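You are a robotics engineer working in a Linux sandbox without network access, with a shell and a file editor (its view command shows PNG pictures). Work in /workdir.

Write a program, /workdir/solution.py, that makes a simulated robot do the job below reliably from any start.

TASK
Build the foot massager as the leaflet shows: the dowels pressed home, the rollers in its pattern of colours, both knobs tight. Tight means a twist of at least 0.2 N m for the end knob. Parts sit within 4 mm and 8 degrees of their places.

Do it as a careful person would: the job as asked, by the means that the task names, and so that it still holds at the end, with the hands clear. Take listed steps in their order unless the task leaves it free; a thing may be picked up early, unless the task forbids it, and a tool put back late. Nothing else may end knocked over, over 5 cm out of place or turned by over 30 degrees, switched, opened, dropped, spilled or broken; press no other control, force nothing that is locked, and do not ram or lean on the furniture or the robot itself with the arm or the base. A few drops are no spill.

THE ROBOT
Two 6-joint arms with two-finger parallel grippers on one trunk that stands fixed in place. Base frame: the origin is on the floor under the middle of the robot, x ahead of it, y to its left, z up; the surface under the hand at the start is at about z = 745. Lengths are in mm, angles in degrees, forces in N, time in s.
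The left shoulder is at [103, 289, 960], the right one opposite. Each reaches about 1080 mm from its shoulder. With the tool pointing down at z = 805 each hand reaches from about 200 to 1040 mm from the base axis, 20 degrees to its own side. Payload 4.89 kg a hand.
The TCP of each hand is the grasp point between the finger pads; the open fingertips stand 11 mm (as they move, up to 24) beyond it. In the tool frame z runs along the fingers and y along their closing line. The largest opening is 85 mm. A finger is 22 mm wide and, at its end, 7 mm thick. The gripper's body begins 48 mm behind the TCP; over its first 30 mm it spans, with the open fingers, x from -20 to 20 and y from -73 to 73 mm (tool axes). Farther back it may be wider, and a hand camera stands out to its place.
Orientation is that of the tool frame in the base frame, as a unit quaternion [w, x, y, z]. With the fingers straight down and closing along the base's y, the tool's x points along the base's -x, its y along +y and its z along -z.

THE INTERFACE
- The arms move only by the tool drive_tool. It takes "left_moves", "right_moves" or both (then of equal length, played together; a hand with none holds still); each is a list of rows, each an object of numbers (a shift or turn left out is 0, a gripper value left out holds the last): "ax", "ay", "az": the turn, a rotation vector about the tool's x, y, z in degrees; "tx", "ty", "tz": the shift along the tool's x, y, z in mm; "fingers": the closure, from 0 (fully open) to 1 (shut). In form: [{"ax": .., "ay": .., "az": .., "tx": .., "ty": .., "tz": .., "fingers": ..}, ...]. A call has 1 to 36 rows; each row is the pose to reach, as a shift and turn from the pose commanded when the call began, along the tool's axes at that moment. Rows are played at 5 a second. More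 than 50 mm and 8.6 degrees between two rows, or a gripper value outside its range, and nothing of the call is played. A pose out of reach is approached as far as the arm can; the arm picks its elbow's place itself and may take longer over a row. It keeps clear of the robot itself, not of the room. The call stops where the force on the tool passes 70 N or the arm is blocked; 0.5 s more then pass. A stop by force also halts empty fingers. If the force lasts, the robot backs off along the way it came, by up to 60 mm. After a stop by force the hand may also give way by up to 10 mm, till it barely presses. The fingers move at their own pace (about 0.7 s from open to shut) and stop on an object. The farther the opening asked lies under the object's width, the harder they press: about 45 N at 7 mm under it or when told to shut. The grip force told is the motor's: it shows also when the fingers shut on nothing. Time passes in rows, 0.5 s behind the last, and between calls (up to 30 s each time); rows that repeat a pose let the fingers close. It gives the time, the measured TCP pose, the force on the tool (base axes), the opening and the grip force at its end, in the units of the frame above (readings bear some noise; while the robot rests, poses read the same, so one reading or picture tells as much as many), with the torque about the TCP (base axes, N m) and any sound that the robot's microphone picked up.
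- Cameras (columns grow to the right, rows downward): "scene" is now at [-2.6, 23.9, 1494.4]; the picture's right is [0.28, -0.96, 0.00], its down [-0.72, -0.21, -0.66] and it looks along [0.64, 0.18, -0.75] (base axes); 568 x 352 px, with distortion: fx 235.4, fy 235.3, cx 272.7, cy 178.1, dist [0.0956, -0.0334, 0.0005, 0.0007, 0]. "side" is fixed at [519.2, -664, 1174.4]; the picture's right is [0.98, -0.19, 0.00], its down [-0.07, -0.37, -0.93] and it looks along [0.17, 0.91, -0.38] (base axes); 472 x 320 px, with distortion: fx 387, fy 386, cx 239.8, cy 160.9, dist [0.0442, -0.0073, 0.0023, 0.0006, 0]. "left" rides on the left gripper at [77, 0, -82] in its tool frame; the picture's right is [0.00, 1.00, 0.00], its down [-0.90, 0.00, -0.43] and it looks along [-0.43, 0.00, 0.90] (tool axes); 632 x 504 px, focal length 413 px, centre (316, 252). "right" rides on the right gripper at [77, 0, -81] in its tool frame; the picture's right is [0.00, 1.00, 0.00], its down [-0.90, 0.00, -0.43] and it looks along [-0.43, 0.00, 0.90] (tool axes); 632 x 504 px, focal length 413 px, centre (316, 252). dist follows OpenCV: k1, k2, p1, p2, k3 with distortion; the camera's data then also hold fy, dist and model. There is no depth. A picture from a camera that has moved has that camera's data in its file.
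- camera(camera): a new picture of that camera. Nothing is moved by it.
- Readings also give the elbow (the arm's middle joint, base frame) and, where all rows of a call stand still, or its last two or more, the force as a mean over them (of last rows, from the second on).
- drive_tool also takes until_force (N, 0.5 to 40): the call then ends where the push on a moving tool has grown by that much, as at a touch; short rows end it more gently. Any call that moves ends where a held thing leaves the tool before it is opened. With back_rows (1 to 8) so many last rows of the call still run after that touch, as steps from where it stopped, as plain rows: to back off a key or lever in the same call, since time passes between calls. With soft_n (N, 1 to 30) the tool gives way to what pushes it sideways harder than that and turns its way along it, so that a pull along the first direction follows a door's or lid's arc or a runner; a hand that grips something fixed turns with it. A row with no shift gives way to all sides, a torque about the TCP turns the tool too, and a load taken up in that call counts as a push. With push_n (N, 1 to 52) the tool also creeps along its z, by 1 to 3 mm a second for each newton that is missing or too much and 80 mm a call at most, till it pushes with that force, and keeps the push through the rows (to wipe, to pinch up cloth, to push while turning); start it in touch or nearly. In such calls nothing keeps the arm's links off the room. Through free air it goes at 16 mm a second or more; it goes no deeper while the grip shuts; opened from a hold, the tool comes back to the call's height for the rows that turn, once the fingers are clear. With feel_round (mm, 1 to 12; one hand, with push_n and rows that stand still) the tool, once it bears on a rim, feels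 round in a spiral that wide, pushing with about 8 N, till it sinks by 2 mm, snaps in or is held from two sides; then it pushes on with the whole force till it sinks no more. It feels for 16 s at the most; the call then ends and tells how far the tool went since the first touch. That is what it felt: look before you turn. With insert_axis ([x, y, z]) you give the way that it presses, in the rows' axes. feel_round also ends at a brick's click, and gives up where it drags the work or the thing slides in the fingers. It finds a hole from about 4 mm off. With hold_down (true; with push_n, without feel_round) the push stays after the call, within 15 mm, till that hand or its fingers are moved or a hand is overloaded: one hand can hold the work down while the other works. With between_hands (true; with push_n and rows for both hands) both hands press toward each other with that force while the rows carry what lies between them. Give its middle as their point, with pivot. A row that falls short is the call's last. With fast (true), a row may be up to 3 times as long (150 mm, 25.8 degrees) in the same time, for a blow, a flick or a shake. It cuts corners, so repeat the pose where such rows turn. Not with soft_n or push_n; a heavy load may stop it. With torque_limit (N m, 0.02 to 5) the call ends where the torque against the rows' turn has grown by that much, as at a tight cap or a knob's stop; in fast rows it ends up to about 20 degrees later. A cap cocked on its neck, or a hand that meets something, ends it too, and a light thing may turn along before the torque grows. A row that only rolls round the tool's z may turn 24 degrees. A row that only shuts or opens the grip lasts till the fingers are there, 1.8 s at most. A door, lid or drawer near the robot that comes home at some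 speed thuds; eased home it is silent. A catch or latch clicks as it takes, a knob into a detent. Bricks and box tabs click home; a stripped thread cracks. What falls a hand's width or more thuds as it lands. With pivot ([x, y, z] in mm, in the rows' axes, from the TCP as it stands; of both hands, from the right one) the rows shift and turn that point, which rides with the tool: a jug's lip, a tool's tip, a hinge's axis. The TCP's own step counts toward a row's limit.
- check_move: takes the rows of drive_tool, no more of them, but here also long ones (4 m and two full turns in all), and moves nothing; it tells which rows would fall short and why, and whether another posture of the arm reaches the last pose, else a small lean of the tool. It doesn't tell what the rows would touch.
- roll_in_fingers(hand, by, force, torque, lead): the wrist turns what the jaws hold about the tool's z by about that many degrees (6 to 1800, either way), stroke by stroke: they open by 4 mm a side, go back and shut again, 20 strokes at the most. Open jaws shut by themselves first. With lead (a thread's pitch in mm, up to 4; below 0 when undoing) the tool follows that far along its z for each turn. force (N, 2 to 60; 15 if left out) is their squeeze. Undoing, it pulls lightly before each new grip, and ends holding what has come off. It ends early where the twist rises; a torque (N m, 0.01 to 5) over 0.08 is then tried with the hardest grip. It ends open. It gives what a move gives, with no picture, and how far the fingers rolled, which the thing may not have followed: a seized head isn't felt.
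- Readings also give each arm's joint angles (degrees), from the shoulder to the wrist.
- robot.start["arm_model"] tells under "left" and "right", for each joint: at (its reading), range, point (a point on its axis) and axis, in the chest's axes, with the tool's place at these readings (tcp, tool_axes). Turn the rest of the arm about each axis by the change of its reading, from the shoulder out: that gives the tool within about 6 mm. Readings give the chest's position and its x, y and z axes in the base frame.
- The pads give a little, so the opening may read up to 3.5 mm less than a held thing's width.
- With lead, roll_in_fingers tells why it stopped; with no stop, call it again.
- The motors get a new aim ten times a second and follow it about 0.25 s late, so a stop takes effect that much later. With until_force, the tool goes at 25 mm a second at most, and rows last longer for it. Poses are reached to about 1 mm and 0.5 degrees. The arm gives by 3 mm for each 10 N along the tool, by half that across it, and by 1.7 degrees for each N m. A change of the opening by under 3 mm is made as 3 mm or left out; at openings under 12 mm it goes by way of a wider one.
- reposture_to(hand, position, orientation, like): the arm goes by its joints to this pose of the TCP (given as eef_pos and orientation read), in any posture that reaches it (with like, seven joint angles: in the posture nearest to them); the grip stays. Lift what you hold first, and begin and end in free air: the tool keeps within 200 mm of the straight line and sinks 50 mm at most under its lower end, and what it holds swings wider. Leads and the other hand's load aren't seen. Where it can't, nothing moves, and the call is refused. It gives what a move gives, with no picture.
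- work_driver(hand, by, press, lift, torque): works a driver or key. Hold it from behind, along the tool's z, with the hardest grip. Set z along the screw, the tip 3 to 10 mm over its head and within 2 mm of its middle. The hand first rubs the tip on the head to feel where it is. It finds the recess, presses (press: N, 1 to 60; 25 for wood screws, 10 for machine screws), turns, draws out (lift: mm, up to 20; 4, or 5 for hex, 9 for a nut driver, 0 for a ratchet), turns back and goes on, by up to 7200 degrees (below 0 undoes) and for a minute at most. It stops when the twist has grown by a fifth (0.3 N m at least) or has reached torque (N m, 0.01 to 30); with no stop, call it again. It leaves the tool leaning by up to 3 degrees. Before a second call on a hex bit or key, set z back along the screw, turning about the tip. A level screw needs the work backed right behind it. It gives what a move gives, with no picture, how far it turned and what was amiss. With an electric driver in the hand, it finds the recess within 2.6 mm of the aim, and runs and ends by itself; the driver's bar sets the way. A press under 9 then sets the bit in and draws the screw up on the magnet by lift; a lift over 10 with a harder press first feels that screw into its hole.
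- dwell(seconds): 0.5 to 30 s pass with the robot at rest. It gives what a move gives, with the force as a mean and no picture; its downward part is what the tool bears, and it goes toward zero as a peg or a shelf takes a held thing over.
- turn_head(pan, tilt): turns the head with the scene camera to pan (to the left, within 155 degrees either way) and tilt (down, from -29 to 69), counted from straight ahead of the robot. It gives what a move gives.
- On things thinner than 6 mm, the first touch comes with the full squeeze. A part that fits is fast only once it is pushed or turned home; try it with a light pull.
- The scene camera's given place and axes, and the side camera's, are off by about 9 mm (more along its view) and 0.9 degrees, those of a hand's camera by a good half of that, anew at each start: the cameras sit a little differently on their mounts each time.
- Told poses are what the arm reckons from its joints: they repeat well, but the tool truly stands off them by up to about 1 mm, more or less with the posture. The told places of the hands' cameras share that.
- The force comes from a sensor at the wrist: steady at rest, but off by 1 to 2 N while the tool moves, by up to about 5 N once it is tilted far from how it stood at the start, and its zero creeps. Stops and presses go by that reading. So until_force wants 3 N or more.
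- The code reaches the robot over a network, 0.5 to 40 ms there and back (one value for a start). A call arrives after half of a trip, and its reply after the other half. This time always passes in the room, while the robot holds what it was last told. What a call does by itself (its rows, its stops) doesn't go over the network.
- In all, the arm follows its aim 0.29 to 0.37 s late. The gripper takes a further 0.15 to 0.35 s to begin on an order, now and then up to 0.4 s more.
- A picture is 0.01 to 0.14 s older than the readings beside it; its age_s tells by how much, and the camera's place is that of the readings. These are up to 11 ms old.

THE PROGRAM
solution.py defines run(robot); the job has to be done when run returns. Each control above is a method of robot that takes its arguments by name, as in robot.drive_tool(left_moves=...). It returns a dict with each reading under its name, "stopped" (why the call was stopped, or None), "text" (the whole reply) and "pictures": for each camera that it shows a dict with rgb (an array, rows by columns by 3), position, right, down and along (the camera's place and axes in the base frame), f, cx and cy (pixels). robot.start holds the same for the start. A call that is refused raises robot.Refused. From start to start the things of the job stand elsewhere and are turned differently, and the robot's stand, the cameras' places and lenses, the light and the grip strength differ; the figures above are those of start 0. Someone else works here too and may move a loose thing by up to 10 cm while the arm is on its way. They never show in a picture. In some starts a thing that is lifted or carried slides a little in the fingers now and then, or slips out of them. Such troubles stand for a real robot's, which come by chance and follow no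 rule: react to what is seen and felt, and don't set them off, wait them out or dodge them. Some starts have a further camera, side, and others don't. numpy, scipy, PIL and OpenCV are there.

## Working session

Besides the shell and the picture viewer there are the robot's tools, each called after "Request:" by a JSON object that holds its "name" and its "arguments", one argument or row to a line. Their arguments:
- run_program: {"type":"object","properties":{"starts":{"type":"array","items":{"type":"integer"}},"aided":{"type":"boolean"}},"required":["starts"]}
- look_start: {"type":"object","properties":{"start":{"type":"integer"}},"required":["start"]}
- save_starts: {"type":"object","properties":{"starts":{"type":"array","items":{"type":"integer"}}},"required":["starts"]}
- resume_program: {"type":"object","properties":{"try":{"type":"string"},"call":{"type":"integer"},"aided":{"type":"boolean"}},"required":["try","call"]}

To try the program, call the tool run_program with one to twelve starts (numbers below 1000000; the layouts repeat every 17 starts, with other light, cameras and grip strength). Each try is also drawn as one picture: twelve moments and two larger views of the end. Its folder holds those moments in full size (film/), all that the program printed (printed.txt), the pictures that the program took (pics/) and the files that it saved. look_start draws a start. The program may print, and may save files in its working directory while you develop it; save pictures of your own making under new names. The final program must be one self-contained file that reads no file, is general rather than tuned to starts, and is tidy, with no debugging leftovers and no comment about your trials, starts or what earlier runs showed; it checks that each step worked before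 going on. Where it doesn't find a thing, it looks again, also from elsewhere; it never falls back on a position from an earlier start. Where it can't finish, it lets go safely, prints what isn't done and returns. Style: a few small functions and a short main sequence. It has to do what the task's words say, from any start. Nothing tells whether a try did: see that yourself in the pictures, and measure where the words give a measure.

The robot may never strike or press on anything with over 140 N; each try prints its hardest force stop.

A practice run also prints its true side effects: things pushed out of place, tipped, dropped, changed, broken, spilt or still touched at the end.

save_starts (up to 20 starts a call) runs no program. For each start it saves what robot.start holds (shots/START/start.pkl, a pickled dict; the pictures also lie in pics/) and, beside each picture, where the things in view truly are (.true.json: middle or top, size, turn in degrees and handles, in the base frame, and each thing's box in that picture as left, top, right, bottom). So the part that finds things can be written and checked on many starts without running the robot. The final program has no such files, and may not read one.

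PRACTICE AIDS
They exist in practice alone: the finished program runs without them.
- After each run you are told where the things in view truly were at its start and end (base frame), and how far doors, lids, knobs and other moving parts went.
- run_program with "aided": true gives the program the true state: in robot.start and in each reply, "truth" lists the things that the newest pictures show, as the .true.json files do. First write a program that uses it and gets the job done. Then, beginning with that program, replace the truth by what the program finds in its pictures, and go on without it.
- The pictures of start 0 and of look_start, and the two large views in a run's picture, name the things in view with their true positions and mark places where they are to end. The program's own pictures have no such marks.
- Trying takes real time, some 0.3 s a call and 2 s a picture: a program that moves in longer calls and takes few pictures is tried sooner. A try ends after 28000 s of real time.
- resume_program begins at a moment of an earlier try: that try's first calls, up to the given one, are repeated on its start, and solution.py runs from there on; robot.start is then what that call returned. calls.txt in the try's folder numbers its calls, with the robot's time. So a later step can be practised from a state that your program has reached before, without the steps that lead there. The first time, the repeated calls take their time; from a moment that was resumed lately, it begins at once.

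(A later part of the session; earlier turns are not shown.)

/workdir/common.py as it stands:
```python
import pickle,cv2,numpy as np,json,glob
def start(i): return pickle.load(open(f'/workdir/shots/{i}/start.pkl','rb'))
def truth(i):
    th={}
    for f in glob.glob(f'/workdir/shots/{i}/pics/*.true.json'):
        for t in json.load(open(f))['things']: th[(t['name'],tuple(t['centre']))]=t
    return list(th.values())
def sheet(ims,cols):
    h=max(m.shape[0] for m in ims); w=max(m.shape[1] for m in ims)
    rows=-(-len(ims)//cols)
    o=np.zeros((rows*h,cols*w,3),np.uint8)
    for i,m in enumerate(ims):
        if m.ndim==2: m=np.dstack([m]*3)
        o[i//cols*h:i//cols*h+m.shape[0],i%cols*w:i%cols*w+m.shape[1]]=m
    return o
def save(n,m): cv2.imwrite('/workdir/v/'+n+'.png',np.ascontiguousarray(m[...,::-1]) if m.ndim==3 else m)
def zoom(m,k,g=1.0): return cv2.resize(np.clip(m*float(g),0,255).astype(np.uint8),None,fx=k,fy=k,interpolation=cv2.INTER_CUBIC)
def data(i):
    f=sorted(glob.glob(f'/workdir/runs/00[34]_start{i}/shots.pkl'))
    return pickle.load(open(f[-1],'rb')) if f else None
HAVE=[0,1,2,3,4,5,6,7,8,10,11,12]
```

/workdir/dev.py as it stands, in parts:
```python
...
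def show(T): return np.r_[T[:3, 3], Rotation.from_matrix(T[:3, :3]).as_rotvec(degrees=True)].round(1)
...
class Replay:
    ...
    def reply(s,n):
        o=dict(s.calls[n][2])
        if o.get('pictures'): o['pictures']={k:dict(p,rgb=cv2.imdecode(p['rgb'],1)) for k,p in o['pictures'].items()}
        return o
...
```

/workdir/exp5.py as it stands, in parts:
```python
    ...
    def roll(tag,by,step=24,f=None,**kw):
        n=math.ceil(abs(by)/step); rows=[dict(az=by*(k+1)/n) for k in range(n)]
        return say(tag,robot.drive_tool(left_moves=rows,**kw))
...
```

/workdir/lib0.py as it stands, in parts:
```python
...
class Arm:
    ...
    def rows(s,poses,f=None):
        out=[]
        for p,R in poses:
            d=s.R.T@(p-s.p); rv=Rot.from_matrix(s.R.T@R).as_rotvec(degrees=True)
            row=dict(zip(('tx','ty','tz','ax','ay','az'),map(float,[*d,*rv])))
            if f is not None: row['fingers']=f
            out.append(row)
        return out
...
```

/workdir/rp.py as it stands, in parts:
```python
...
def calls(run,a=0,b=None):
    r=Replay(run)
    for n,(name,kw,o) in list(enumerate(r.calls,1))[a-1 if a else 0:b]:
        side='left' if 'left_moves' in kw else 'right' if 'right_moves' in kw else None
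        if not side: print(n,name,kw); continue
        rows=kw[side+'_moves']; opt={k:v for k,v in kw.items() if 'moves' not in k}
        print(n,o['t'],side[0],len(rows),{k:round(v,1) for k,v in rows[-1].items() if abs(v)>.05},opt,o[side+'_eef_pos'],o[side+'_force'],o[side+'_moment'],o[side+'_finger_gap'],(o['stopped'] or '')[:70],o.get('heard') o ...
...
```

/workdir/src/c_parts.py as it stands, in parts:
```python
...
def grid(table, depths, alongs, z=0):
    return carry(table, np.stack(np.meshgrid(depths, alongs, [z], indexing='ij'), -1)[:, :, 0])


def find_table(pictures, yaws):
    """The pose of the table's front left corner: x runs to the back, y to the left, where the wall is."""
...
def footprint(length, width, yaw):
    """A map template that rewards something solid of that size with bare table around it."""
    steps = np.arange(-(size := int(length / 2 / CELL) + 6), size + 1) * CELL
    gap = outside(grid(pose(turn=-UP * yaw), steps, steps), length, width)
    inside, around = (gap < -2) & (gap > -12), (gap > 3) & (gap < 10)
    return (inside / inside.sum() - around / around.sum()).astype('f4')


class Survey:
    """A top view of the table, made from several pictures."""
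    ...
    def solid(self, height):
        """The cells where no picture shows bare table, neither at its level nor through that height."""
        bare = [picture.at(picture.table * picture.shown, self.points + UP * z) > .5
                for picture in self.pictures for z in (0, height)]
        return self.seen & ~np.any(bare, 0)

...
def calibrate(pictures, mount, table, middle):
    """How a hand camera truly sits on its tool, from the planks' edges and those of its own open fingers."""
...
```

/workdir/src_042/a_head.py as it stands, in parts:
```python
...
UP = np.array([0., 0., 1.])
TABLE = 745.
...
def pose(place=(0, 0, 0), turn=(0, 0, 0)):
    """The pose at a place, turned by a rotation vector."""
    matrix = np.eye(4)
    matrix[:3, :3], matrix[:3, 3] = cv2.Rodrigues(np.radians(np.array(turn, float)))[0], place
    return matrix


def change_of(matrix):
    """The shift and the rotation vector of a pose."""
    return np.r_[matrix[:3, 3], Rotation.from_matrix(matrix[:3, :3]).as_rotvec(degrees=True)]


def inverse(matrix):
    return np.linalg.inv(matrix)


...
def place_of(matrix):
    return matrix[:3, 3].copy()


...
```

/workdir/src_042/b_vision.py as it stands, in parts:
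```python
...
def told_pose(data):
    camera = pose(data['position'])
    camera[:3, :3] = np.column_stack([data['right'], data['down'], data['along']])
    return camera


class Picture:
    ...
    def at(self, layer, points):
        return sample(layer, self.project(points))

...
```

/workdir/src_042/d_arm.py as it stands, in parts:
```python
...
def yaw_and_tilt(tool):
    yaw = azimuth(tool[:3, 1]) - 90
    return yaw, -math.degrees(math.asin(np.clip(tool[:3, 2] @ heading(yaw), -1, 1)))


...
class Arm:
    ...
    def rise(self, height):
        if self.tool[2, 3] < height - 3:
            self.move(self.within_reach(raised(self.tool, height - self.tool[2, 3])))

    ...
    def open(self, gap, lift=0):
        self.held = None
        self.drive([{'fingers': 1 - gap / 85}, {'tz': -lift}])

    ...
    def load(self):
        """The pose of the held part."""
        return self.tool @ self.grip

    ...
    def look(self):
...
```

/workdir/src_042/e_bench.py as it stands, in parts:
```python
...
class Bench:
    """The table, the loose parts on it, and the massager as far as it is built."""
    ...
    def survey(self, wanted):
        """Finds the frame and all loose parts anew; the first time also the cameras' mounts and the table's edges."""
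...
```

Request:
{"name": "run_program", "arguments": {
  "starts": [104],
  "aided": true
}}

```text
start 104: the program ran to its end; ended at 34 s after 26 calls; force stops 0; side effects: none; picture: runs/044_start104/film.png
truly, at the start (base frame, mm): massager frame middle [781.0, 204.0, 827.0], turned -89.0 degrees; ribbed roller middle [659.0, 349.0, 765.0], turned 117.0 degrees; ribbed roller middle [715.0, 603.0, 765.0], turned -2.0 degrees; ribbed roller middle [843.0, -49.0, 765.0], turned -134.0 degrees; brown studded roller middle [714.0, 540.0, 760.0], turned 81.0 degrees; red studded roller middle [828.0, 435.0, 760.0], turned 114.0 degrees; brown studded roller middle [928.0, 125.0, 760.0], turned -41.0 degrees; red studded roller middle [709.0, 4.0, 760.0], turned 168.0 degrees; red studded roller middle [755.0, 414.0, 760.0], turned -148.0 degrees; brown studded roller middle [730.0, -142.0, 760.0], turned -152.0 degrees; red studded roller middle [673.0, 200.0, 760.0], turned 44.0 degrees; brown studded roller middle [632.0, 460.0, 760.0], turned -13.0 degrees; ribbed roller middle [829.0, 529.0, 765.0], turned 136.0 degrees; ribbed roller middle [674.0, 136.0, 765.0], turned -178.0 degrees; ribbed roller middle [638.0, 13.0, 765.0], turned 98.0 degrees; side rail middle [908.0, 282.0, 753.0], turned 59.0 degrees
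truly, at the end (base frame, mm): massager frame middle [781.0, 204.0, 827.0], turned -89.0 degrees; ribbed roller middle [659.0, 349.0, 765.0], turned 117.0 degrees; ribbed roller middle [715.0, 603.0, 765.0], turned -2.0 degrees; ribbed roller middle [843.0, -49.0, 765.0], turned -134.0 degrees; brown studded roller middle [714.0, 540.0, 760.0], turned 81.0 degrees; red studded roller middle [828.0, 435.0, 760.0], turned 114.0 degrees; brown studded roller middle [928.0, 125.0, 760.0], turned -41.0 degrees; red studded roller middle [709.0, 4.0, 760.0], turned 168.0 degrees; red studded roller middle [755.0, 414.0, 760.0], turned -148.0 degrees; brown studded roller middle [730.0, -142.0, 760.0], turned -152.0 degrees; red studded roller middle [673.0, 200.0, 760.0], turned 44.0 degrees; brown studded roller middle [632.0, 460.0, 760.0], turned -13.0 degrees; ribbed roller middle [829.0, 529.0, 765.0], turned 136.0 degrees; ribbed roller middle [674.0, 136.0, 765.0], turned -178.0 degrees; ribbed roller middle [638.0, 13.0, 765.0], turned 98.0 degrees; side rail middle [908.0, 282.0, 753.0], turned 59.0 degrees
```

```bash
cd /workdir && cat runs/044_start104/log.txt | cut -c1-250; cat t65.py | head -30
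```

```text
  calib 2 11 [ 0.1 -2.9 -2.4] [ 0.7  0.6  0.1  0.4 -0.3  0.  -0.7 -1.1  3.9 -1.9 -2.9  3.3 -1.1] 0.96 [134 172]
  calib 2 6 [-1.2  4.6  3.4] [-0.7 -0.4  0.1 -0.2  0.1 -0.5  0.7 -4.7  2.3  2.1 -0.9  1.1  1.2] 0.96 [156 187]
  planks [(array([908.08, 282.2 , 745.14]), np.float64(0.6)), (array([781.17, 204.02, 745.21]), np.float64(0.95))]
  survey {'rail': 1, 'stand': 1, 'dowel': 2, 'brown': 4, 'ribbed': 6, 'red': 4, 'knob': 2}
from dev import *
import dev
def first(run):
    r=Replay(run); b=Bench(r); return b,b.sweep()
if __name__=='__main__':
    b,V=first(sys.argv[1]); ims=[]
    for a in b.arms:
        p,pads=open_fingers(V[a],a.mount)
        im=zoom(p.data['rgb'],1,1.6)
        for body,c in pads: cv2.polylines(im,[cv2.convexHull((p.project(body)).astype('i4'))],True,(255,255,0),1)
        im[p.shown==0]//=2; ims.append(im[200:])
        print(a.side,len(V[a]))
    ims+=[zoom(p.data['rgb'],1,1.3)[200:] for p in V[b.arms[1]][:4]]
    save('a',sheet(ims,2))
```

```bash
cd /workdir && cat > t72.py <<'E'
from dev import *
r=Replay('044_start104'); fs=sorted(glob.glob('/workdir/runs/043_start104/pics/*.png'))
r.start=dict(r.start,pictures={k:dict(v,rgb=cv2.imread(f'/workdir/runs/043_start104/pics/000_{k}.png')[...,::-1].copy()) for k,v in r.start['pictures'].items()})
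it=iter(fs[4:]); old=r.reply
def reply(n):
    o=old(n)
    if r.calls[n][0]=='camera':
        f=next(it); d=json.load(open(f[:-4]+'.json')); k=r.calls[n][1]['camera']
        print(f[-13:],np.round(np.subtract(d['position'],o['pictures'][k]['position']),1),end=' ')
        o['pictures']={k:dict(d,rgb=cv2.imread(f)[...,::-1].copy())}
    return o
r.reply=reply
b=Bench(r); print(show(b.table),b.middle)
try: b.survey('dowel')
except Setback as e: print(e)
print(show(b.table))
b2=Bench(Replay('044_start104')); print(show(b2.table),b2.middle)
E
python3 t72.py
```

```text
[577.5 627.5 745.    0.    0.    0. ] -455.0
/004_left.png [ 0.2  0.  -0.2] /006_left.png [0.2 0.5 0.3] /008_left.png [-0.6 -0.5  0.7] /011_left.png [-0.2 -1.1  0.3] /013_left.png [ 0.9  0.3 -0.2] /015_left.png [0.2 0.4 1.1] 019_right.png [ 0.2 -0.2  0.4] 022_right.png [-0.5  0.6 -0.7] 024_right.png [ 0.  -0.3 -0.2] 026_right.png [-0.1  0.4 -0.1] 029_right.png [ 0.1 -0.6 -0.5] 031_right.png [-0.7  0.3 -0.5]   calib 2 11 [ 0.1 -2.9 -2.4] [-0.1  1.9 -0.7  0.9  0.2  0.4 -3.   2.   6.6  0.8 -5.4  7.7 -1.1] 0.67 [130 173]
  calib 2 6 [-1.2  4.6  3.4] [-2.2 -2.7  1.1 -1.6  0.6 -1.   3.3  1.7 -2.8  2.4  1.9 -4.2  1.9] 0.77 [141 186]
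  planks [(array([906.06, 285.33, 742.83]), np.float64(0.29))]
the frame and the rail were not both found
[570.7 682.6 745.    0.    0.    1. ]
[577.5 627.5 745.    0.    0.    0. ] -455.0
```

```bash
cd /workdir && cat > t72.py <<'E'
from dev import *
r=Replay('044_start104'); fs=sorted(glob.glob('/workdir/runs/043_start104/pics/*.png'))
def load(f): return dict(json.load(open(f[:-4]+'.json')),rgb=cv2.imread(f)[...,::-1].copy())
r.start=dict(r.start,pictures={k:load(f'/workdir/runs/043_start104/pics/000_{k}.png') for k in r.start['pictures']})
b=Bench(r); M={a.side:a.mount.copy() for a in b.arms}; it=iter(fs[4:])
def sweep():
    V={}
    for a in b.arms:
        V[a]=[]
        for _ in range(6):
            f=next(it); assert a.side in f,f
            d=load(f); a.tool=told_pose(d)@inverse(M[a.side]); a.gap=85
            class R:
                def camera(s,camera): return {'pictures':{camera:d}}
            a.robot=R(); V[a].append(a.look())
    global VV; VV=V
    return V
b.sweep=sweep
if __name__=='__main__':
  for n in range(3):
    try: b.survey('dowel'); print('ok'); break
    except Setback as e: print(e)
    print(show(b.table))
E
python3 t72.py
```

```text
  calib 2 11 [ 0.1 -2.9 -2.4] [ 0.2  0.7 -0.5  0.3 -0.1 -0.  -0.3 -0.5  3.2  1.2 -1.6  3.4 -1. ] 0.96 [138 173]
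  calib 2 6 [-1.2  4.6  3.4] [-0.3 -0.1  0.3 -0.  -0.1 -0.4 -0.4 -5.8  2.5 -1.  -1.7  1.8  1.2] 0.96 [153 185]
  planks [(array([908.6 , 282.72, 744.51]), np.float64(0.58)), (array([781.65, 204.2 , 744.  ]), np.float64(0.91))]
ok
```

```bash
cd /workdir && sed 's#^from dev import \*#from dev import *\nexec(open("/workdir/runs/043_start104/solution.py").read())#' t72.py > t73.py && python3 t73.py; diff <(cat src/*.py | grep -v '# DEV$') runs/043_start104/solution.py && echo same; cat runs/043_start104/printed.txt | head -3; sed -n 20,40p runs/043_start104/calls.txt | tr '\n' ';'; ls runs/043_start104/pics/*.png | sed 's#.*/##' | head -45 | tr '\n' ' '
```

```text
ok
same
Setback: the frame and the rail were not both found
Setback: the frame and the rail were not both found
Setback: a hand camera could not be calibrated
20 28.3 s camera;21 30.0 s drive_tool;22 30.0 s camera;23 31.9 s drive_tool;24 31.9 s camera;25 34.0 s drive_tool;26 34.0 s camera;27 41.7 s drive_tool;28 46.0 s drive_tool;29 46.0 s camera;30 47.5 s drive_tool;31 47.5 s camera;32 49.5 s drive_tool;33 49.5 s camera;34 51.2 s drive_tool;35 51.2 s camera;36 53.0 s drive_tool;37 53.1 s camera;38 54.5 s drive_tool;39 54.5 s camera;40 59.2 s drive_tool;000_left.png 000_right.png 000_scene.png 000_side.png 004_left.png 006_left.png 008_left.png 011_left.png 013_left.png 015_left.png 019_right.png 022_right.png 024_right.png 026_right.png 029_right.png 031_right.png 035_left.png 038_left.png 040_left.png 042_left.png 045_left.png 047_left.png 053_right.png 055_right.png 057_right.png 060_right.png 062_right.png 064_right.png 068_left.png 071_left.png 073_left.png 075_left.png 078_left.png 080_left.png 084_right.png 087_right.png 089_right.png 091_right.png 094_right.png 096_right.png 100_left.png 102_left.png 105_left.png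 107_left.png 109_left.png 
```

```bash
cd /workdir && cat > t74.py <<'E'
from t72 import *
r2=Replay('044_start104'); last=None
for n,(name,kw,o) in enumerate(r2.calls):
    if name=='camera':
        s=kw['camera']; P=np.array(last[s+'_eef_pos']); T=pose(P); T[:3,:3]=Rotation.from_quat(np.roll(last[s+'_orientation'],-1)).as_matrix()
        print(show(inverse(T@M[s])@told_pose(o['pictures'][s])),end=' ')
    else: last=o
print(); print(list(r2.calls[2][2].keys()))
import t72
for n in range(10):
    b.strangers=None
    try: b.survey('dowel'); print('ok',end=' ')
    except Setback as e: print(e,end=' ')
    ch=Survey(sum(t72.VV.values(),[]),b.table,b.middle); solid=ch.solid(13).astype('f4')
    sc=np.array([cv2.filter2D(solid,-1,footprint(226,54,y),borderType=cv2.BORDER_CONSTANT) for y in range(0,180,3)]).max(0)
    print(show(b.table)[[0,1,5]],[round(float(sc[np.linalg.norm(ch.points[...,:2]-p,axis=-1)<15].max()),2) for p in ((781,204),(908,282))])
E
python3 t74.py | grep -v planks | cut -c1-420 | head -40
```

```text
[-0.4  0.1  0.2  0.   0.   0. ] [-0.   0.3 -0.1  0.1 -0.  -0. ] [-0.   0.3  0.1  0.   0.  -0.1] [ 0.1  0.1  0.2 -0.   0.1 -0. ] [-0.  0. -0.  0. -0.  0.] [-0.7  0.3  0.4  0.   0.2  0. ] [-0.1 -0.  -0.3 -0.   0.1  0. ] [ 0.1 -0.2 -0.3 -0.   0.  -0.1] [-0.2 -0.4 -0.  -0.1  0.1 -0. ] [ 0.1 -0.7  0.1 -0.1  0.  -0. ] [ 0.2 -0.5 -0.3 -0.1 -0.1  0. ] [ 0.5 -0.3 -0.1 -0.1  0.  -0. ] 
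['stopped', 'text', 'taken', 'truth', 'pictures']
  calib 2 11 [ 0.1 -2.9 -2.4] [ 0.2  0.7 -0.5  0.3 -0.1 -0.  -0.3 -0.5  3.2  1.2 -1.6  3.4 -1. ] 0.96 [138 173]
  calib 2 6 [-1.2  4.6  3.4] [-0.3 -0.1  0.3 -0.  -0.1 -0.4 -0.4 -5.8  2.5 -1.  -1.7  1.8  1.2] 0.96 [153 185]
ok [588.5 687.4  -0.5] [0.92, 0.95]
  calib 1 4 [ 0.  -0.2  0.2] [ 0.3 -0.1 -0.3 -0.2 -0.1  0.  -1.   0.5  0.6 -0.6] 0.95 [139 174]
  calib 2 8 [-0.   0.1 -0.2] [-0.4 -0.   0.2  0.   0.2 -0.  -0.8 -1.3  2.4 -0.4 -1.7  1.4 -1.2] 0.96 [154 187]
the frame and the rail were not both found Traceback (most recent call last):
  File "/workdir/t74.py", line 16, in <module>
    print(show(b.table)[[0,1,5]],[round(float(sc[np.linalg.norm(ch.points[...,:2]-p,axis=-1)<15].max()),2) for p in ((781,204),(908,282))])
                                              ~~~~~~~~~~~~~~~~~~~~~~~~~~~~~~~~~~~~~~~~~~~~~~~~~~~~~~^^
    return umr_maximum(a, axis, None, out, keepdims, initial, where)
ValueError: zero-size array to reduction operation maximum which has no identity
```

```bash
cd /workdir && cat > t74.py <<'E'
from t72 import *
import t72,dev
dev.say=lambda *a:None
T0=b.table.copy(); print('scene',show(T0))
b.survey('dowel'); T1=b.table.copy(); print(show(T1)); sets=[sum(t72.VV.values(),[])]
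sets.append(sum(b.sweep().values(),[]))
import matplotlib; 
E
cat > t74.py <<'E'
from t72 import *
import t72,dev
dev.say=lambda *a:None
T0=b.table.copy(); print('scene',show(T0))
b.survey('dowel'); T1=b.table.copy(); print(show(T1)); sets=[sum(t72.VV.values(),[])]
sets.append(sum(b.sweep().values(),[]))
ims=[]
for pictures in sets:
    print(show(find_table(pictures,np.arange(-2,2.1,.5))))
    depths, alongs = np.arange(100, 1400, 5.), np.arange(-1200, 1200, 5.)
    points = grid(pose(UP * TABLE), depths, alongs)
    g=np.max([p.at(p.table*p.shown*np.minimum(p.light,1)**2, points) for p in pictures], 0)
    s=g.sum(1); rise=s[3:]-s[:-3]; k=np.argsort(-rise)[:6]; print(depths[k]+7.5,rise[k].round())
    ims.append((g[::-1,::-1]*255).astype('u1'))
save('a',sheet(ims,2))
E
python3 t74.py
```

```text
scene [577.5 627.5 745.    0.    0.    0. ]
[588.5 687.4 745.    0.    0.   -0.5]
[588.5 687.4 745.    0.    0.   -0.5]
[582.5 577.5 587.5 692.5 687.5 682.5] [67. 61. 45. 42. 40. 38.]
[832.2 693.9 745.    0.    0.   -2. ]
[812.5 817.5 807.5 987.5 992.5 727.5] [39. 34. 28. 23. 23. 19.]
```

View /workdir/v/a.png

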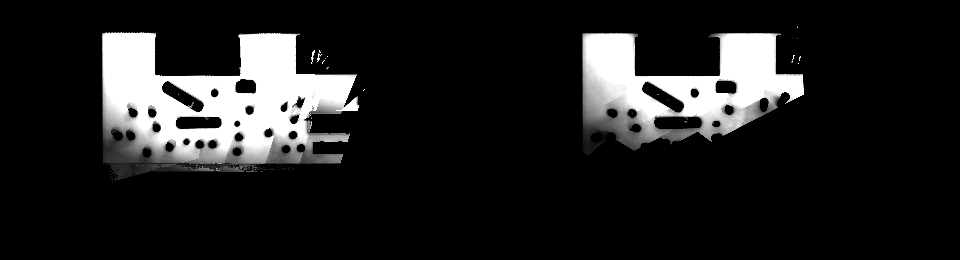

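```bash
cd /workdir && cat > t75.py <<'E'
from t72 import *
import t72,dev
T0=b.table.copy(); plain=b.sweep; V=plain(); rng=np.random.default_rng(int(sys.argv[1])); base={id(p):p.tool.copy() for v in V.values() for p in v}
def sweep():
    for a,v in V.items():
        a.mount=M[a.side].copy()
        for p in v: p.tool=base[id(p)]@pose(rng.normal(0,.3,3),rng.normal(0,.08,3)); p.pose=p.tool@a.mount
    return V
b.sweep=sweep
for n in range(5):
    b.table[:]=T0; b.strangers=None; out=[]; dev.say=lambda *a: out.append(a[5] if 'calib' in a[0] else [round(float(x[1]),2) for x in a[1]])
    try: b.survey('dowel'); print('ok',end=' ')
    except Setback as e: print(e,end=' ')
    print(show(b.table)[[0,1,5]],out)
E
python3 t75.py 1 & python3 t75.py 2; wait; python3 - <<'E'
import json,glob
for f in sorted(glob.glob('/workdir/runs/043_start104/pics/*.json'))[4:22]:
    d=json.load(open(f)); 
    if 'position' in d: print(f[-14:-5],d['position'],d.get('age_s'),end='; ')
E
```

```text
ok [588.5 687.4  -0.5] [np.float64(0.9), np.float64(0.93), [0.51, 0.76]]
ok [588.5 687.4  -0.5] [np.float64(0.96), np.float64(0.96), [0.42, 0.59]]
ok [588.5 687.4  -0.5] [np.float64(0.96), np.float64(0.95), [0.43, 0.74]]
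ok [588.5 687.4  -0.5] [np.float64(0.83), np.float64(0.95), [0.47, 0.57]]
ok [582.5 687.5   0. ] [np.float64(0.92), np.float64(0.9), [0.44, 0.57]]
ok [587.5 682.5   0. ] [np.float64(0.96), np.float64(0.95), [0.59, 0.89]]
ok [582.5 687.5   0. ] [np.float64(0.96), np.float64(0.91), [0.43, 0.63], [1.0, 1.0, 1.0, 1.0, 1.0, 1.0]]
ok [582.5 687.5   0. ] [np.float64(0.97), np.float64(0.92), [0.42, 0.6], [1.0, 1.0, 1.0, 1.0, 1.0, 1.0]]
ok [587.5 687.5   0. ] [np.float64(0.91), np.float64(0.92), [0.38, 0.59], [1.0, 1.0, 1.0, 1.0, 1.0, 1.0]]
ok [588.5 687.4  -0.5] [np.float64(0.95), np.float64(0.96), [0.6, 0.91]]
/004_left [489.8, 445.3, 1140.4] 0.02; /006_left [588.0, 362.8, 1161.3] 0.039; /008_left [587.5, 163.5, 1162.3] 0.045; /011_left [756.7, 163.1, 1151.4] 0.018; /013_left [756.9, 363.4, 1150.6] 0.025; /015_left [800.8, 392.4, 1151.9] 0.022; 019_right [587.9, -216.9, 1160.3] 0.044; 022_right [587.3, -17.8, 1161.4] 0.018; 024_right [536.3, 183.2, 1149.8] 0.025; 026_right [654.0, 114.4, 1127.2] 0.021; 029_right [702.4, -17.1, 1139.2] 0.028; 031_right [755.4, -217.2, 1150.1] 0.035; /035_left [796.7, 456.6, 1150.3] 0.018; /038_left [777.3, 391.1, 1151.8] 0.013; /040_left [784.0, 191.6, 1151.3] 0.027; /042_left [818.7, 201.3, 1115.9] 0.032; /045_left [840.1, 319.4, 1114.8] 0.045; /047_left [837.3, 413.5, 1116.8] 0.031; 
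```

```bash
cd /workdir && python3 - <<'E'
from dev import *
r=Replay('044_start104'); fs=sorted(glob.glob('/workdir/runs/044_start104/pics/*.png'))[4:]
k=0
for n,c in enumerate(r.calls):
    if c[0]=='camera' and k<3:
        d=list(r.reply(n)['pictures'].values())[0]; im=cv2.imread(fs[k])[...,::-1]; j=json.load(open(fs[k][:-4]+'.json')); k+=1
        print(abs(im.astype(int)-d['rgb']).max(),d['position'],j['position'],d['right'],j['right'],d['f'],j['f'],d['rgb'].dtype)
print(r.calls[1][2]['text'][:900])
E
```

```text
0 [ 489.6  445.3 1140.6] [489.6, 445.3, 1140.6] [-0.26  0.97 -0.  ] [-0.2584, 0.966, -0.002] 413.3 413.3 uint8
0 [ 587.8  362.3 1161. ] [587.8, 362.3, 1161.0] [0. 1. 0.] [0.0007, 1.0, 0.0007] 413.3 413.3 uint8
0 [ 588.1  164.  1161.6] [588.1, 164.0, 1161.6] [-0.  1.  0.] [-0.0001, 1.0, 0.0008] 413.3 413.3 uint8
t: 6.6
left_eef_pos: [580.1, 468.8, 1080.1]
left_orientation: [0.12, -0.13, 0.984, 0.015]
left_force: [0.3, 0.1, -0.1]
left_moment: [-0.02, 0.03, 0.01]
left_finger_gap: 85.1
left_grasp_force: 0.0
left_joint angles: [-20.9, -4.4, 0.0, 108.1, 117.5, 88.5, -5.7]
left_elbow: [32.0, 402.1, 1383.8]
right_eef_pos: [296.4, -461.6, 1420.0]
right_orientation: [0.0, 0.087, 0.996, 0.0]
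right_force: [-0.3, 0.0, -0.2]
right_moment: [0.01, -0.04, 0.0]
right_finger_gap: 85.1
right_grasp_force: 0.0
right_joint angles: [-43.9, -20.4, 0.0, 59.6, 39.2, 90.0, -33.9]
right_elbow: [-41.9, -312.0, 1358.1]
left joints allow a turn about the tool's z of: [170.0, -180.0]
chest position: [-0.1, -0.0, 959.8]
chest axes: [[1.0, -0.0001, 0.0], [0.0001, 1.0, 0.0], [0.0, 0.0, 1.0]]
head pan, tilt: [15.8, 42.8]
```

```bash
cd /workdir && cat > t76.py <<'E'
from dev import *
for run in sys.argv[1:]:
    r=Replay(run); D=[]
    def tool(o,s):
        T=pose(o[s+'_eef_pos']); T[:3,:3]=Rotation.from_quat(np.roll(o[s+'_orientation'],-1)).as_matrix(); return T
    M={s:inverse(tool(r.start,s))@told_pose(r.start['pictures'][s]) for s in ('left','right')}
    for n,(name,kw,o) in enumerate(r.calls):
        if name=='camera':
            s=kw['camera']; c=change_of(inverse(tool(last,s))@told_pose(o['pictures'][s])@inverse(M[s])); D.append(np.r_[c,o['pictures'][s]['age_s']])
        else: last=o
    D=np.array(D); print(run,len(D),'mean',D.mean(0),'sd',D.std(0),'max',abs(D).max(0))
E
python3 t76.py 031_start41 031_start47 039_start103 028_start39 026_start35
```

```text
031_start41 77 mean [-0.39 -0.02 -0.25 -0.03 -0.03  0.01  0.04] sd [0.63 0.5  0.21 0.07 0.08 0.06 0.01] max [1.88 1.33 0.99 0.2  0.18 0.13 0.06]
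031_start47 91 mean [ 0.38  0.64  0.22 -0.03  0.01 -0.01  0.12] sd [0.63 1.01 0.2  0.06 0.07 0.06 0.01] max [2.9  3.02 0.84 0.16 0.19 0.18 0.14]
039_start103 233 mean [ 0.5   0.67  0.06 -0.02  0.01  0.    0.11] sd [0.37 0.52 0.26 0.05 0.05 0.07 0.01] max [1.99 2.25 0.98 0.16 0.14 0.17 0.13]
028_start39 111 mean [ 0.75 -0.2  -0.2   0.01  0.01  0.04  0.04] sd [0.78 0.61 0.23 0.07 0.07 0.06 0.01] max [2.74 2.39 0.94 0.19 0.17 0.16 0.05]
026_start35 126 mean [ 0.24 -0.21  0.05  0.01  0.01  0.02  0.03] sd [0.39 0.49 0.16 0.08 0.06 0.05 0.01] max [1.64 1.05 0.54 0.23 0.17 0.15 0.05]
```

```bash
cd /workdir && cat > t77.py <<'E'
from dev import *
r=Replay(sys.argv[1])
def tool(o,s):
    T=pose(o[s+'_eef_pos']); T[:3,:3]=Rotation.from_quat(np.roll(o[s+'_orientation'],-1)).as_matrix(); return T
M={s:inverse(tool(r.start,s))@told_pose(r.start['pictures'][s]) for s in ('left','right')}
k=0
for n,(name,kw,o) in enumerate(r.calls):
    if name=='camera':
        s=kw['camera']; T=told_pose(o['pictures'][s])@inverse(M[s]); L=tool(last,s); rows=lkw.get(s+'_moves')
        if rows and k<26:
            k+=1; row=rows[-1]; goal=tool(prev,s)@pose([row.get(a,0) for a in('tx','ty','tz')],[row.get(a,0) for a in('ax','ay','az')])
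            print(n,s[0],len(rows),'yaw',round(yaw_and_tilt(L)[0]),'move',(place_of(L)-place_of(tool(prev,s))).round(),'cam-read',(place_of(T)-place_of(L)).round(1),'goal-read',(place_of(goal)-place_of(L)).round(1))
    else: prev=last if n else r.start; last=o; lkw=kw
E
python3 t77.py 031_start47
```

```text
2 l 5 yaw 15 move [ 55. 120.   2.] cam-read [-0.6 -0.4 -0.5] goal-read [-0.2 -0.6 -0.4]
4 l 5 yaw 0 move [  84. -108.   -1.] cam-read [-0.1  0.1 -0. ] goal-read [0.7 1.1 0.8]
6 l 6 yaw 0 move [   0. -198.    2.] cam-read [-0.3 -0.1 -0.3] goal-read [ 0.2 -0.6 -0.9]
8 l 6 yaw 0 move [178.  -0.  -2.] cam-read [-0.1 -0.2  0. ] goal-read [-0.3 -0.5  1.2]
10 l 7 yaw 0 move [ 42. 199.   1.] cam-read [-0.2 -0.2 -0.1] goal-read [0.5 0.4 0.6]
12 l 8 yaw 45 move [-23.  89.   1.] cam-read [-0.5 -1.7 -0.2] goal-read [ 0.2 -0.2 -0.2]
15 r 15 yaw 0 move [ 333.  238. -341.] cam-read [ 0.1 -0.1  0.3] goal-read [0.2 1.  0.9]
17 r 7 yaw 0 move [ -0. 201.   1.] cam-read [ 0.  -0.4 -0.2] goal-read [ 0.3 -0.3  0. ]
19 r 7 yaw 0 move [-43. 199.   0.] cam-read [-0.1  0.  -0.3] goal-read [ 0.3  0.6 -0.3]
21 r 5 yaw 0 move [124.   0.  -1.] cam-read [-0.7  0.1 -0.4] goal-read [-0.6  0.1  0.4]
23 r 7 yaw 0 move [  95. -200.    1.] cam-read [-0.1  0.2 -0.2] goal-read [ 1.5  0.  -1. ]
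25 r 7 yaw 0 move [  45. -200.   -2.] cam-read [-0.1 -0.2 -0.2] goal-read [-0.7 -0.3  1. ]
28 r 2 yaw 42 move [ -1.  -0. -13.] cam-read [-0.2 -0.5 -0.1] goal-read [0.7 0.1 0.3]
35 r 4 yaw 32 move [ -1.   0. -95.] cam-read [-0.3 -0.8 -0.4] goal-read [ 0.5 -0.  -0.4]
42 r 2 yaw 31 move [1. 0. 8.] cam-read [-0.3 -0.6 -0.5] goal-read [-0.5 -0.1  0.3]
50 r 2 yaw 31 move [15.  7. -0.] cam-read [-0.5 -0.5 -0.3] goal-read [-0.2  0.8 -0.2]
84 r 2 yaw 13 move [ -1.  -0. -11.] cam-read [-0.1 -0.2 -0.2] goal-read [ 0.1 -0.4 -0.6]
91 r 4 yaw 46 move [ -1.  -1. -95.] cam-read [-0.4 -0.6 -0.4] goal-read [0.2 0.9 0.1]
98 r 2 yaw 46 move [0. 1. 9.] cam-read [-0.5 -0.5  0.3] goal-read [-0.4  0.1 -0.6]
106 r 2 yaw 46 move [18. 19.  0.] cam-read [-0.3 -0.7 -0.3] goal-read [ 0.8  0.2 -0.1]
142 l 4 yaw -15 move [   1.    0. -118.] cam-read [ 0.1  0.3 -0.3] goal-read [-0.7 -0.   0.3]
148 l 5 yaw -44 move [113. 112.  -1.] cam-read [ 0.9  1.  -0.4] goal-read [-0.  -0.3  0.2]
156 l 2 yaw -44 move [ 9. -8.  0.] cam-read [ 0.9  0.6 -0.4] goal-read [ 0.  -0.2 -0.2]
159 l 4 yaw 0 move [  -0.    1. -117.] cam-read [-0.4 -0.1 -0.3] goal-read [ 0.4 -0.3 -0.4]
165 l 8 yaw 25 move [ -0. 248.  95.] cam-read [-0.5 -0.8 -0.1] goal-read [ 0.5 -0.5  0.4]
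167 l 4 yaw 25 move [ 40. -78.  -0.] cam-read [-0.5 -1.   0.2] goal-read [-0.8  0.3  0.9]
```

```bash
cd /workdir; sed -i 's/range(5)/range(28)/; s/normal(0,.3,3),rng.normal(0,.08,3)/normal(0,.3,3),rng.normal(0,.06,3)/' t75.py; (timeout 560 python3 t75.py 11 > /tmp/a.txt & timeout 560 python3 t75.py 12 > /tmp/b.txt; wait); cat /tmp/a.txt /tmp/b.txt | sed 's/np.float64//g' | awk '{print}' | grep -v "^ok \[58" | cut -c1-150; cat /tmp/a.txt /tmp/b.txt | wc -l; grep -h calib runs/02[68]*/log.txt runs/03[19]*/log.txt | sed -E 's/.*\] ([01]\.[0-9]+) \[.*/\1/' | sort | uniq -c | tr '\n' ' '
```

```text
the frame and the rail were not both found [794.1 685.6   2. ] [(0.95), (0.96), [0.54]]
56
      1 0.5       1 0.88       1 0.89       1 0.9       2 0.91      10 0.94      15 0.95      20 0.96      13 0.97       2 0.98       1 SETBACK 106 a hand camera could not be calibrated 
```

```bash
cd /workdir && grep -n "not both" /tmp/a.txt /tmp/b.txt | cut -c1-30; cat > t78.py <<'E'
from t72 import *
import t72,dev
dev.say=lambda *a:None
T0=b.table.copy(); V=b.sweep(); rng=np.random.default_rng(int(sys.argv[1])); base={id(p):p.tool.copy() for v in V.values() for p in v}
for n in range(int(sys.argv[2])):
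    for a,v in V.items():
        for p in v: p.tool=base[id(p)]@pose(rng.normal(0,.3,3),rng.normal(0,.06,3)); p.pose=p.tool@M[a.side]
for a in b.arms: calibrate(V[a],M[a.side],b.table,b.middle)
pictures=sum(V.values(),[])
depths, alongs = np.arange(100, 1400, 5.), np.arange(-1200, 1200, 5.)
for yaw in np.arange(-2,2.1,1):
    points = grid(pose(UP * TABLE,UP*yaw), depths, alongs)
    g=np.max([p.at(p.table*p.shown*np.minimum(p.light,1)**2, points) for p in pictures], 0)
    s=g.sum(1); rise=s[3:]-s[:-3]; k=np.argsort(-rise)[:3]; print(yaw,depths[k]+7.5,rise[k].round(),g.max(),g.min(),np.isnan(g).sum())
E
f=$(grep -l "not both" /tmp/a.txt /tmp/b.txt); n=$(grep -n "not both" $f | cut -d: -f1); python3 t78.py $([ $f = /tmp/a.txt ] && echo 11 || echo 12) $n
```

```text
/tmp/b.txt:21:the frame and th
-2.0 [587.5 592.5 582.5] [46. 41. 39.] 1.0 0.0 0
-1.0 [582.5 587.5 692.5] [65. 60. 44.] 1.0 0.0 0
0.0 [582.5 587.5 577.5] [66. 66. 49.] 1.0 0.0 0
1.0 [817.5 577.5 812.5] [50. 46. 44.] 1.0 0.0 0
2.0 [817.5 822.5 812.5] [73. 58. 43.] 1.0 0.0 0
```

```bash
cd /workdir; ls; cat final.sh mk.sh chk.sh; wc -l src/*.py
```

```text
cal.pkl
cal1.py
cal2.py
chk.sh
common.py
cont.py
dev.py
devlog.py
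drop.py
e1.py
e10.py
e11.py
e12.py
e13.py
e14.py
e2.py
e3.py
e4.py
e5.py
e6.py
e7.py
e8.py
e9.py
ed.py
exp1.py
exp10.py
exp11.py
exp12.py
exp13.py
exp2.py
exp3.py
exp4.py
exp5.py
exp6.py
exp7.py
exp8.py
exp9.py
final.sh
grab.py
lib0.py
mk.sh
mkstate.py
pics
rp.py
runs
shots
solution.py
src
src_018
src_020
src_026
src_036
src_042
st.py
st100.py
st101.py
st102.py
st41.py
st44.py
st45.py
st48.py
start0
state.pkl
state_lit.py
stats.py
surv.py
t1.py
t10.py
t11.py
t12.py
t13.py
t13m.py
t14.py
t15.py
t16.py
t17.py
t18.py
t2.py
t20.py
t21.py
t22.py
t23.py
t24.py
t25.py
t26.py
t27.py
t28.py
t29.py
t3.py
t30.py
t31.py
t32.py
t33.py
t34.py
t35.py
t36.py
t37.py
t38.py
t39.py
t4.py
t40.py
t41.py
t42.py
t43.py
t44.py
t45.py
t46.py
t47.py
t48.py
t49.py
t5.py
t50.py
t51.py
t52.py
t53.py
t54.py
t55.py
t56.py
t57.py
t58.py
t59.py
t6.py
t60.py
t61.py
t62.py
t63.py
t64.py
t65.py
t66.py
t67.py
t68.py
t69.py
t7.py
t70.py
t71.py
t72.py
t73.py
t74.py
t75.py
t76.py
t77.py
t78.py
t8.py
t9.py
tones.pkl
tri.py
v
vis.py
why.py
#!/bin/sh
cd /workdir && cat src/*.py | grep -v '# DEV$' > solution.py && python3 -c "import ast;ast.parse(open('/workdir/solution.py').read())" && wc -l solution.py
#!/bin/sh
# mk.sh [extra files]: builds solution.py
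cd /workdir && cat src/*.py "$@" > solution.py && python3 -c "import ast;ast.parse(open('/workdir/solution.py').read())" && wc -l solution.py
#!/bin/sh
# chk.sh RUN: troubles in each try of a run
for d in /workdir/runs/$1_*; do echo "== $(basename $d): $(grep -c STEP $d/log.txt) steps"; grep -E "SETBACK|JAMMED|Error|thud|crack|blocked|leant|unseen" $d/log.txt | cut -c1-130; done
   89 src/a_head.py
  124 src/b_vision.py
  323 src/c_parts.py
  200 src/d_arm.py
  169 src/e_bench.py
  421 src/f_job.py
 1326 total
```

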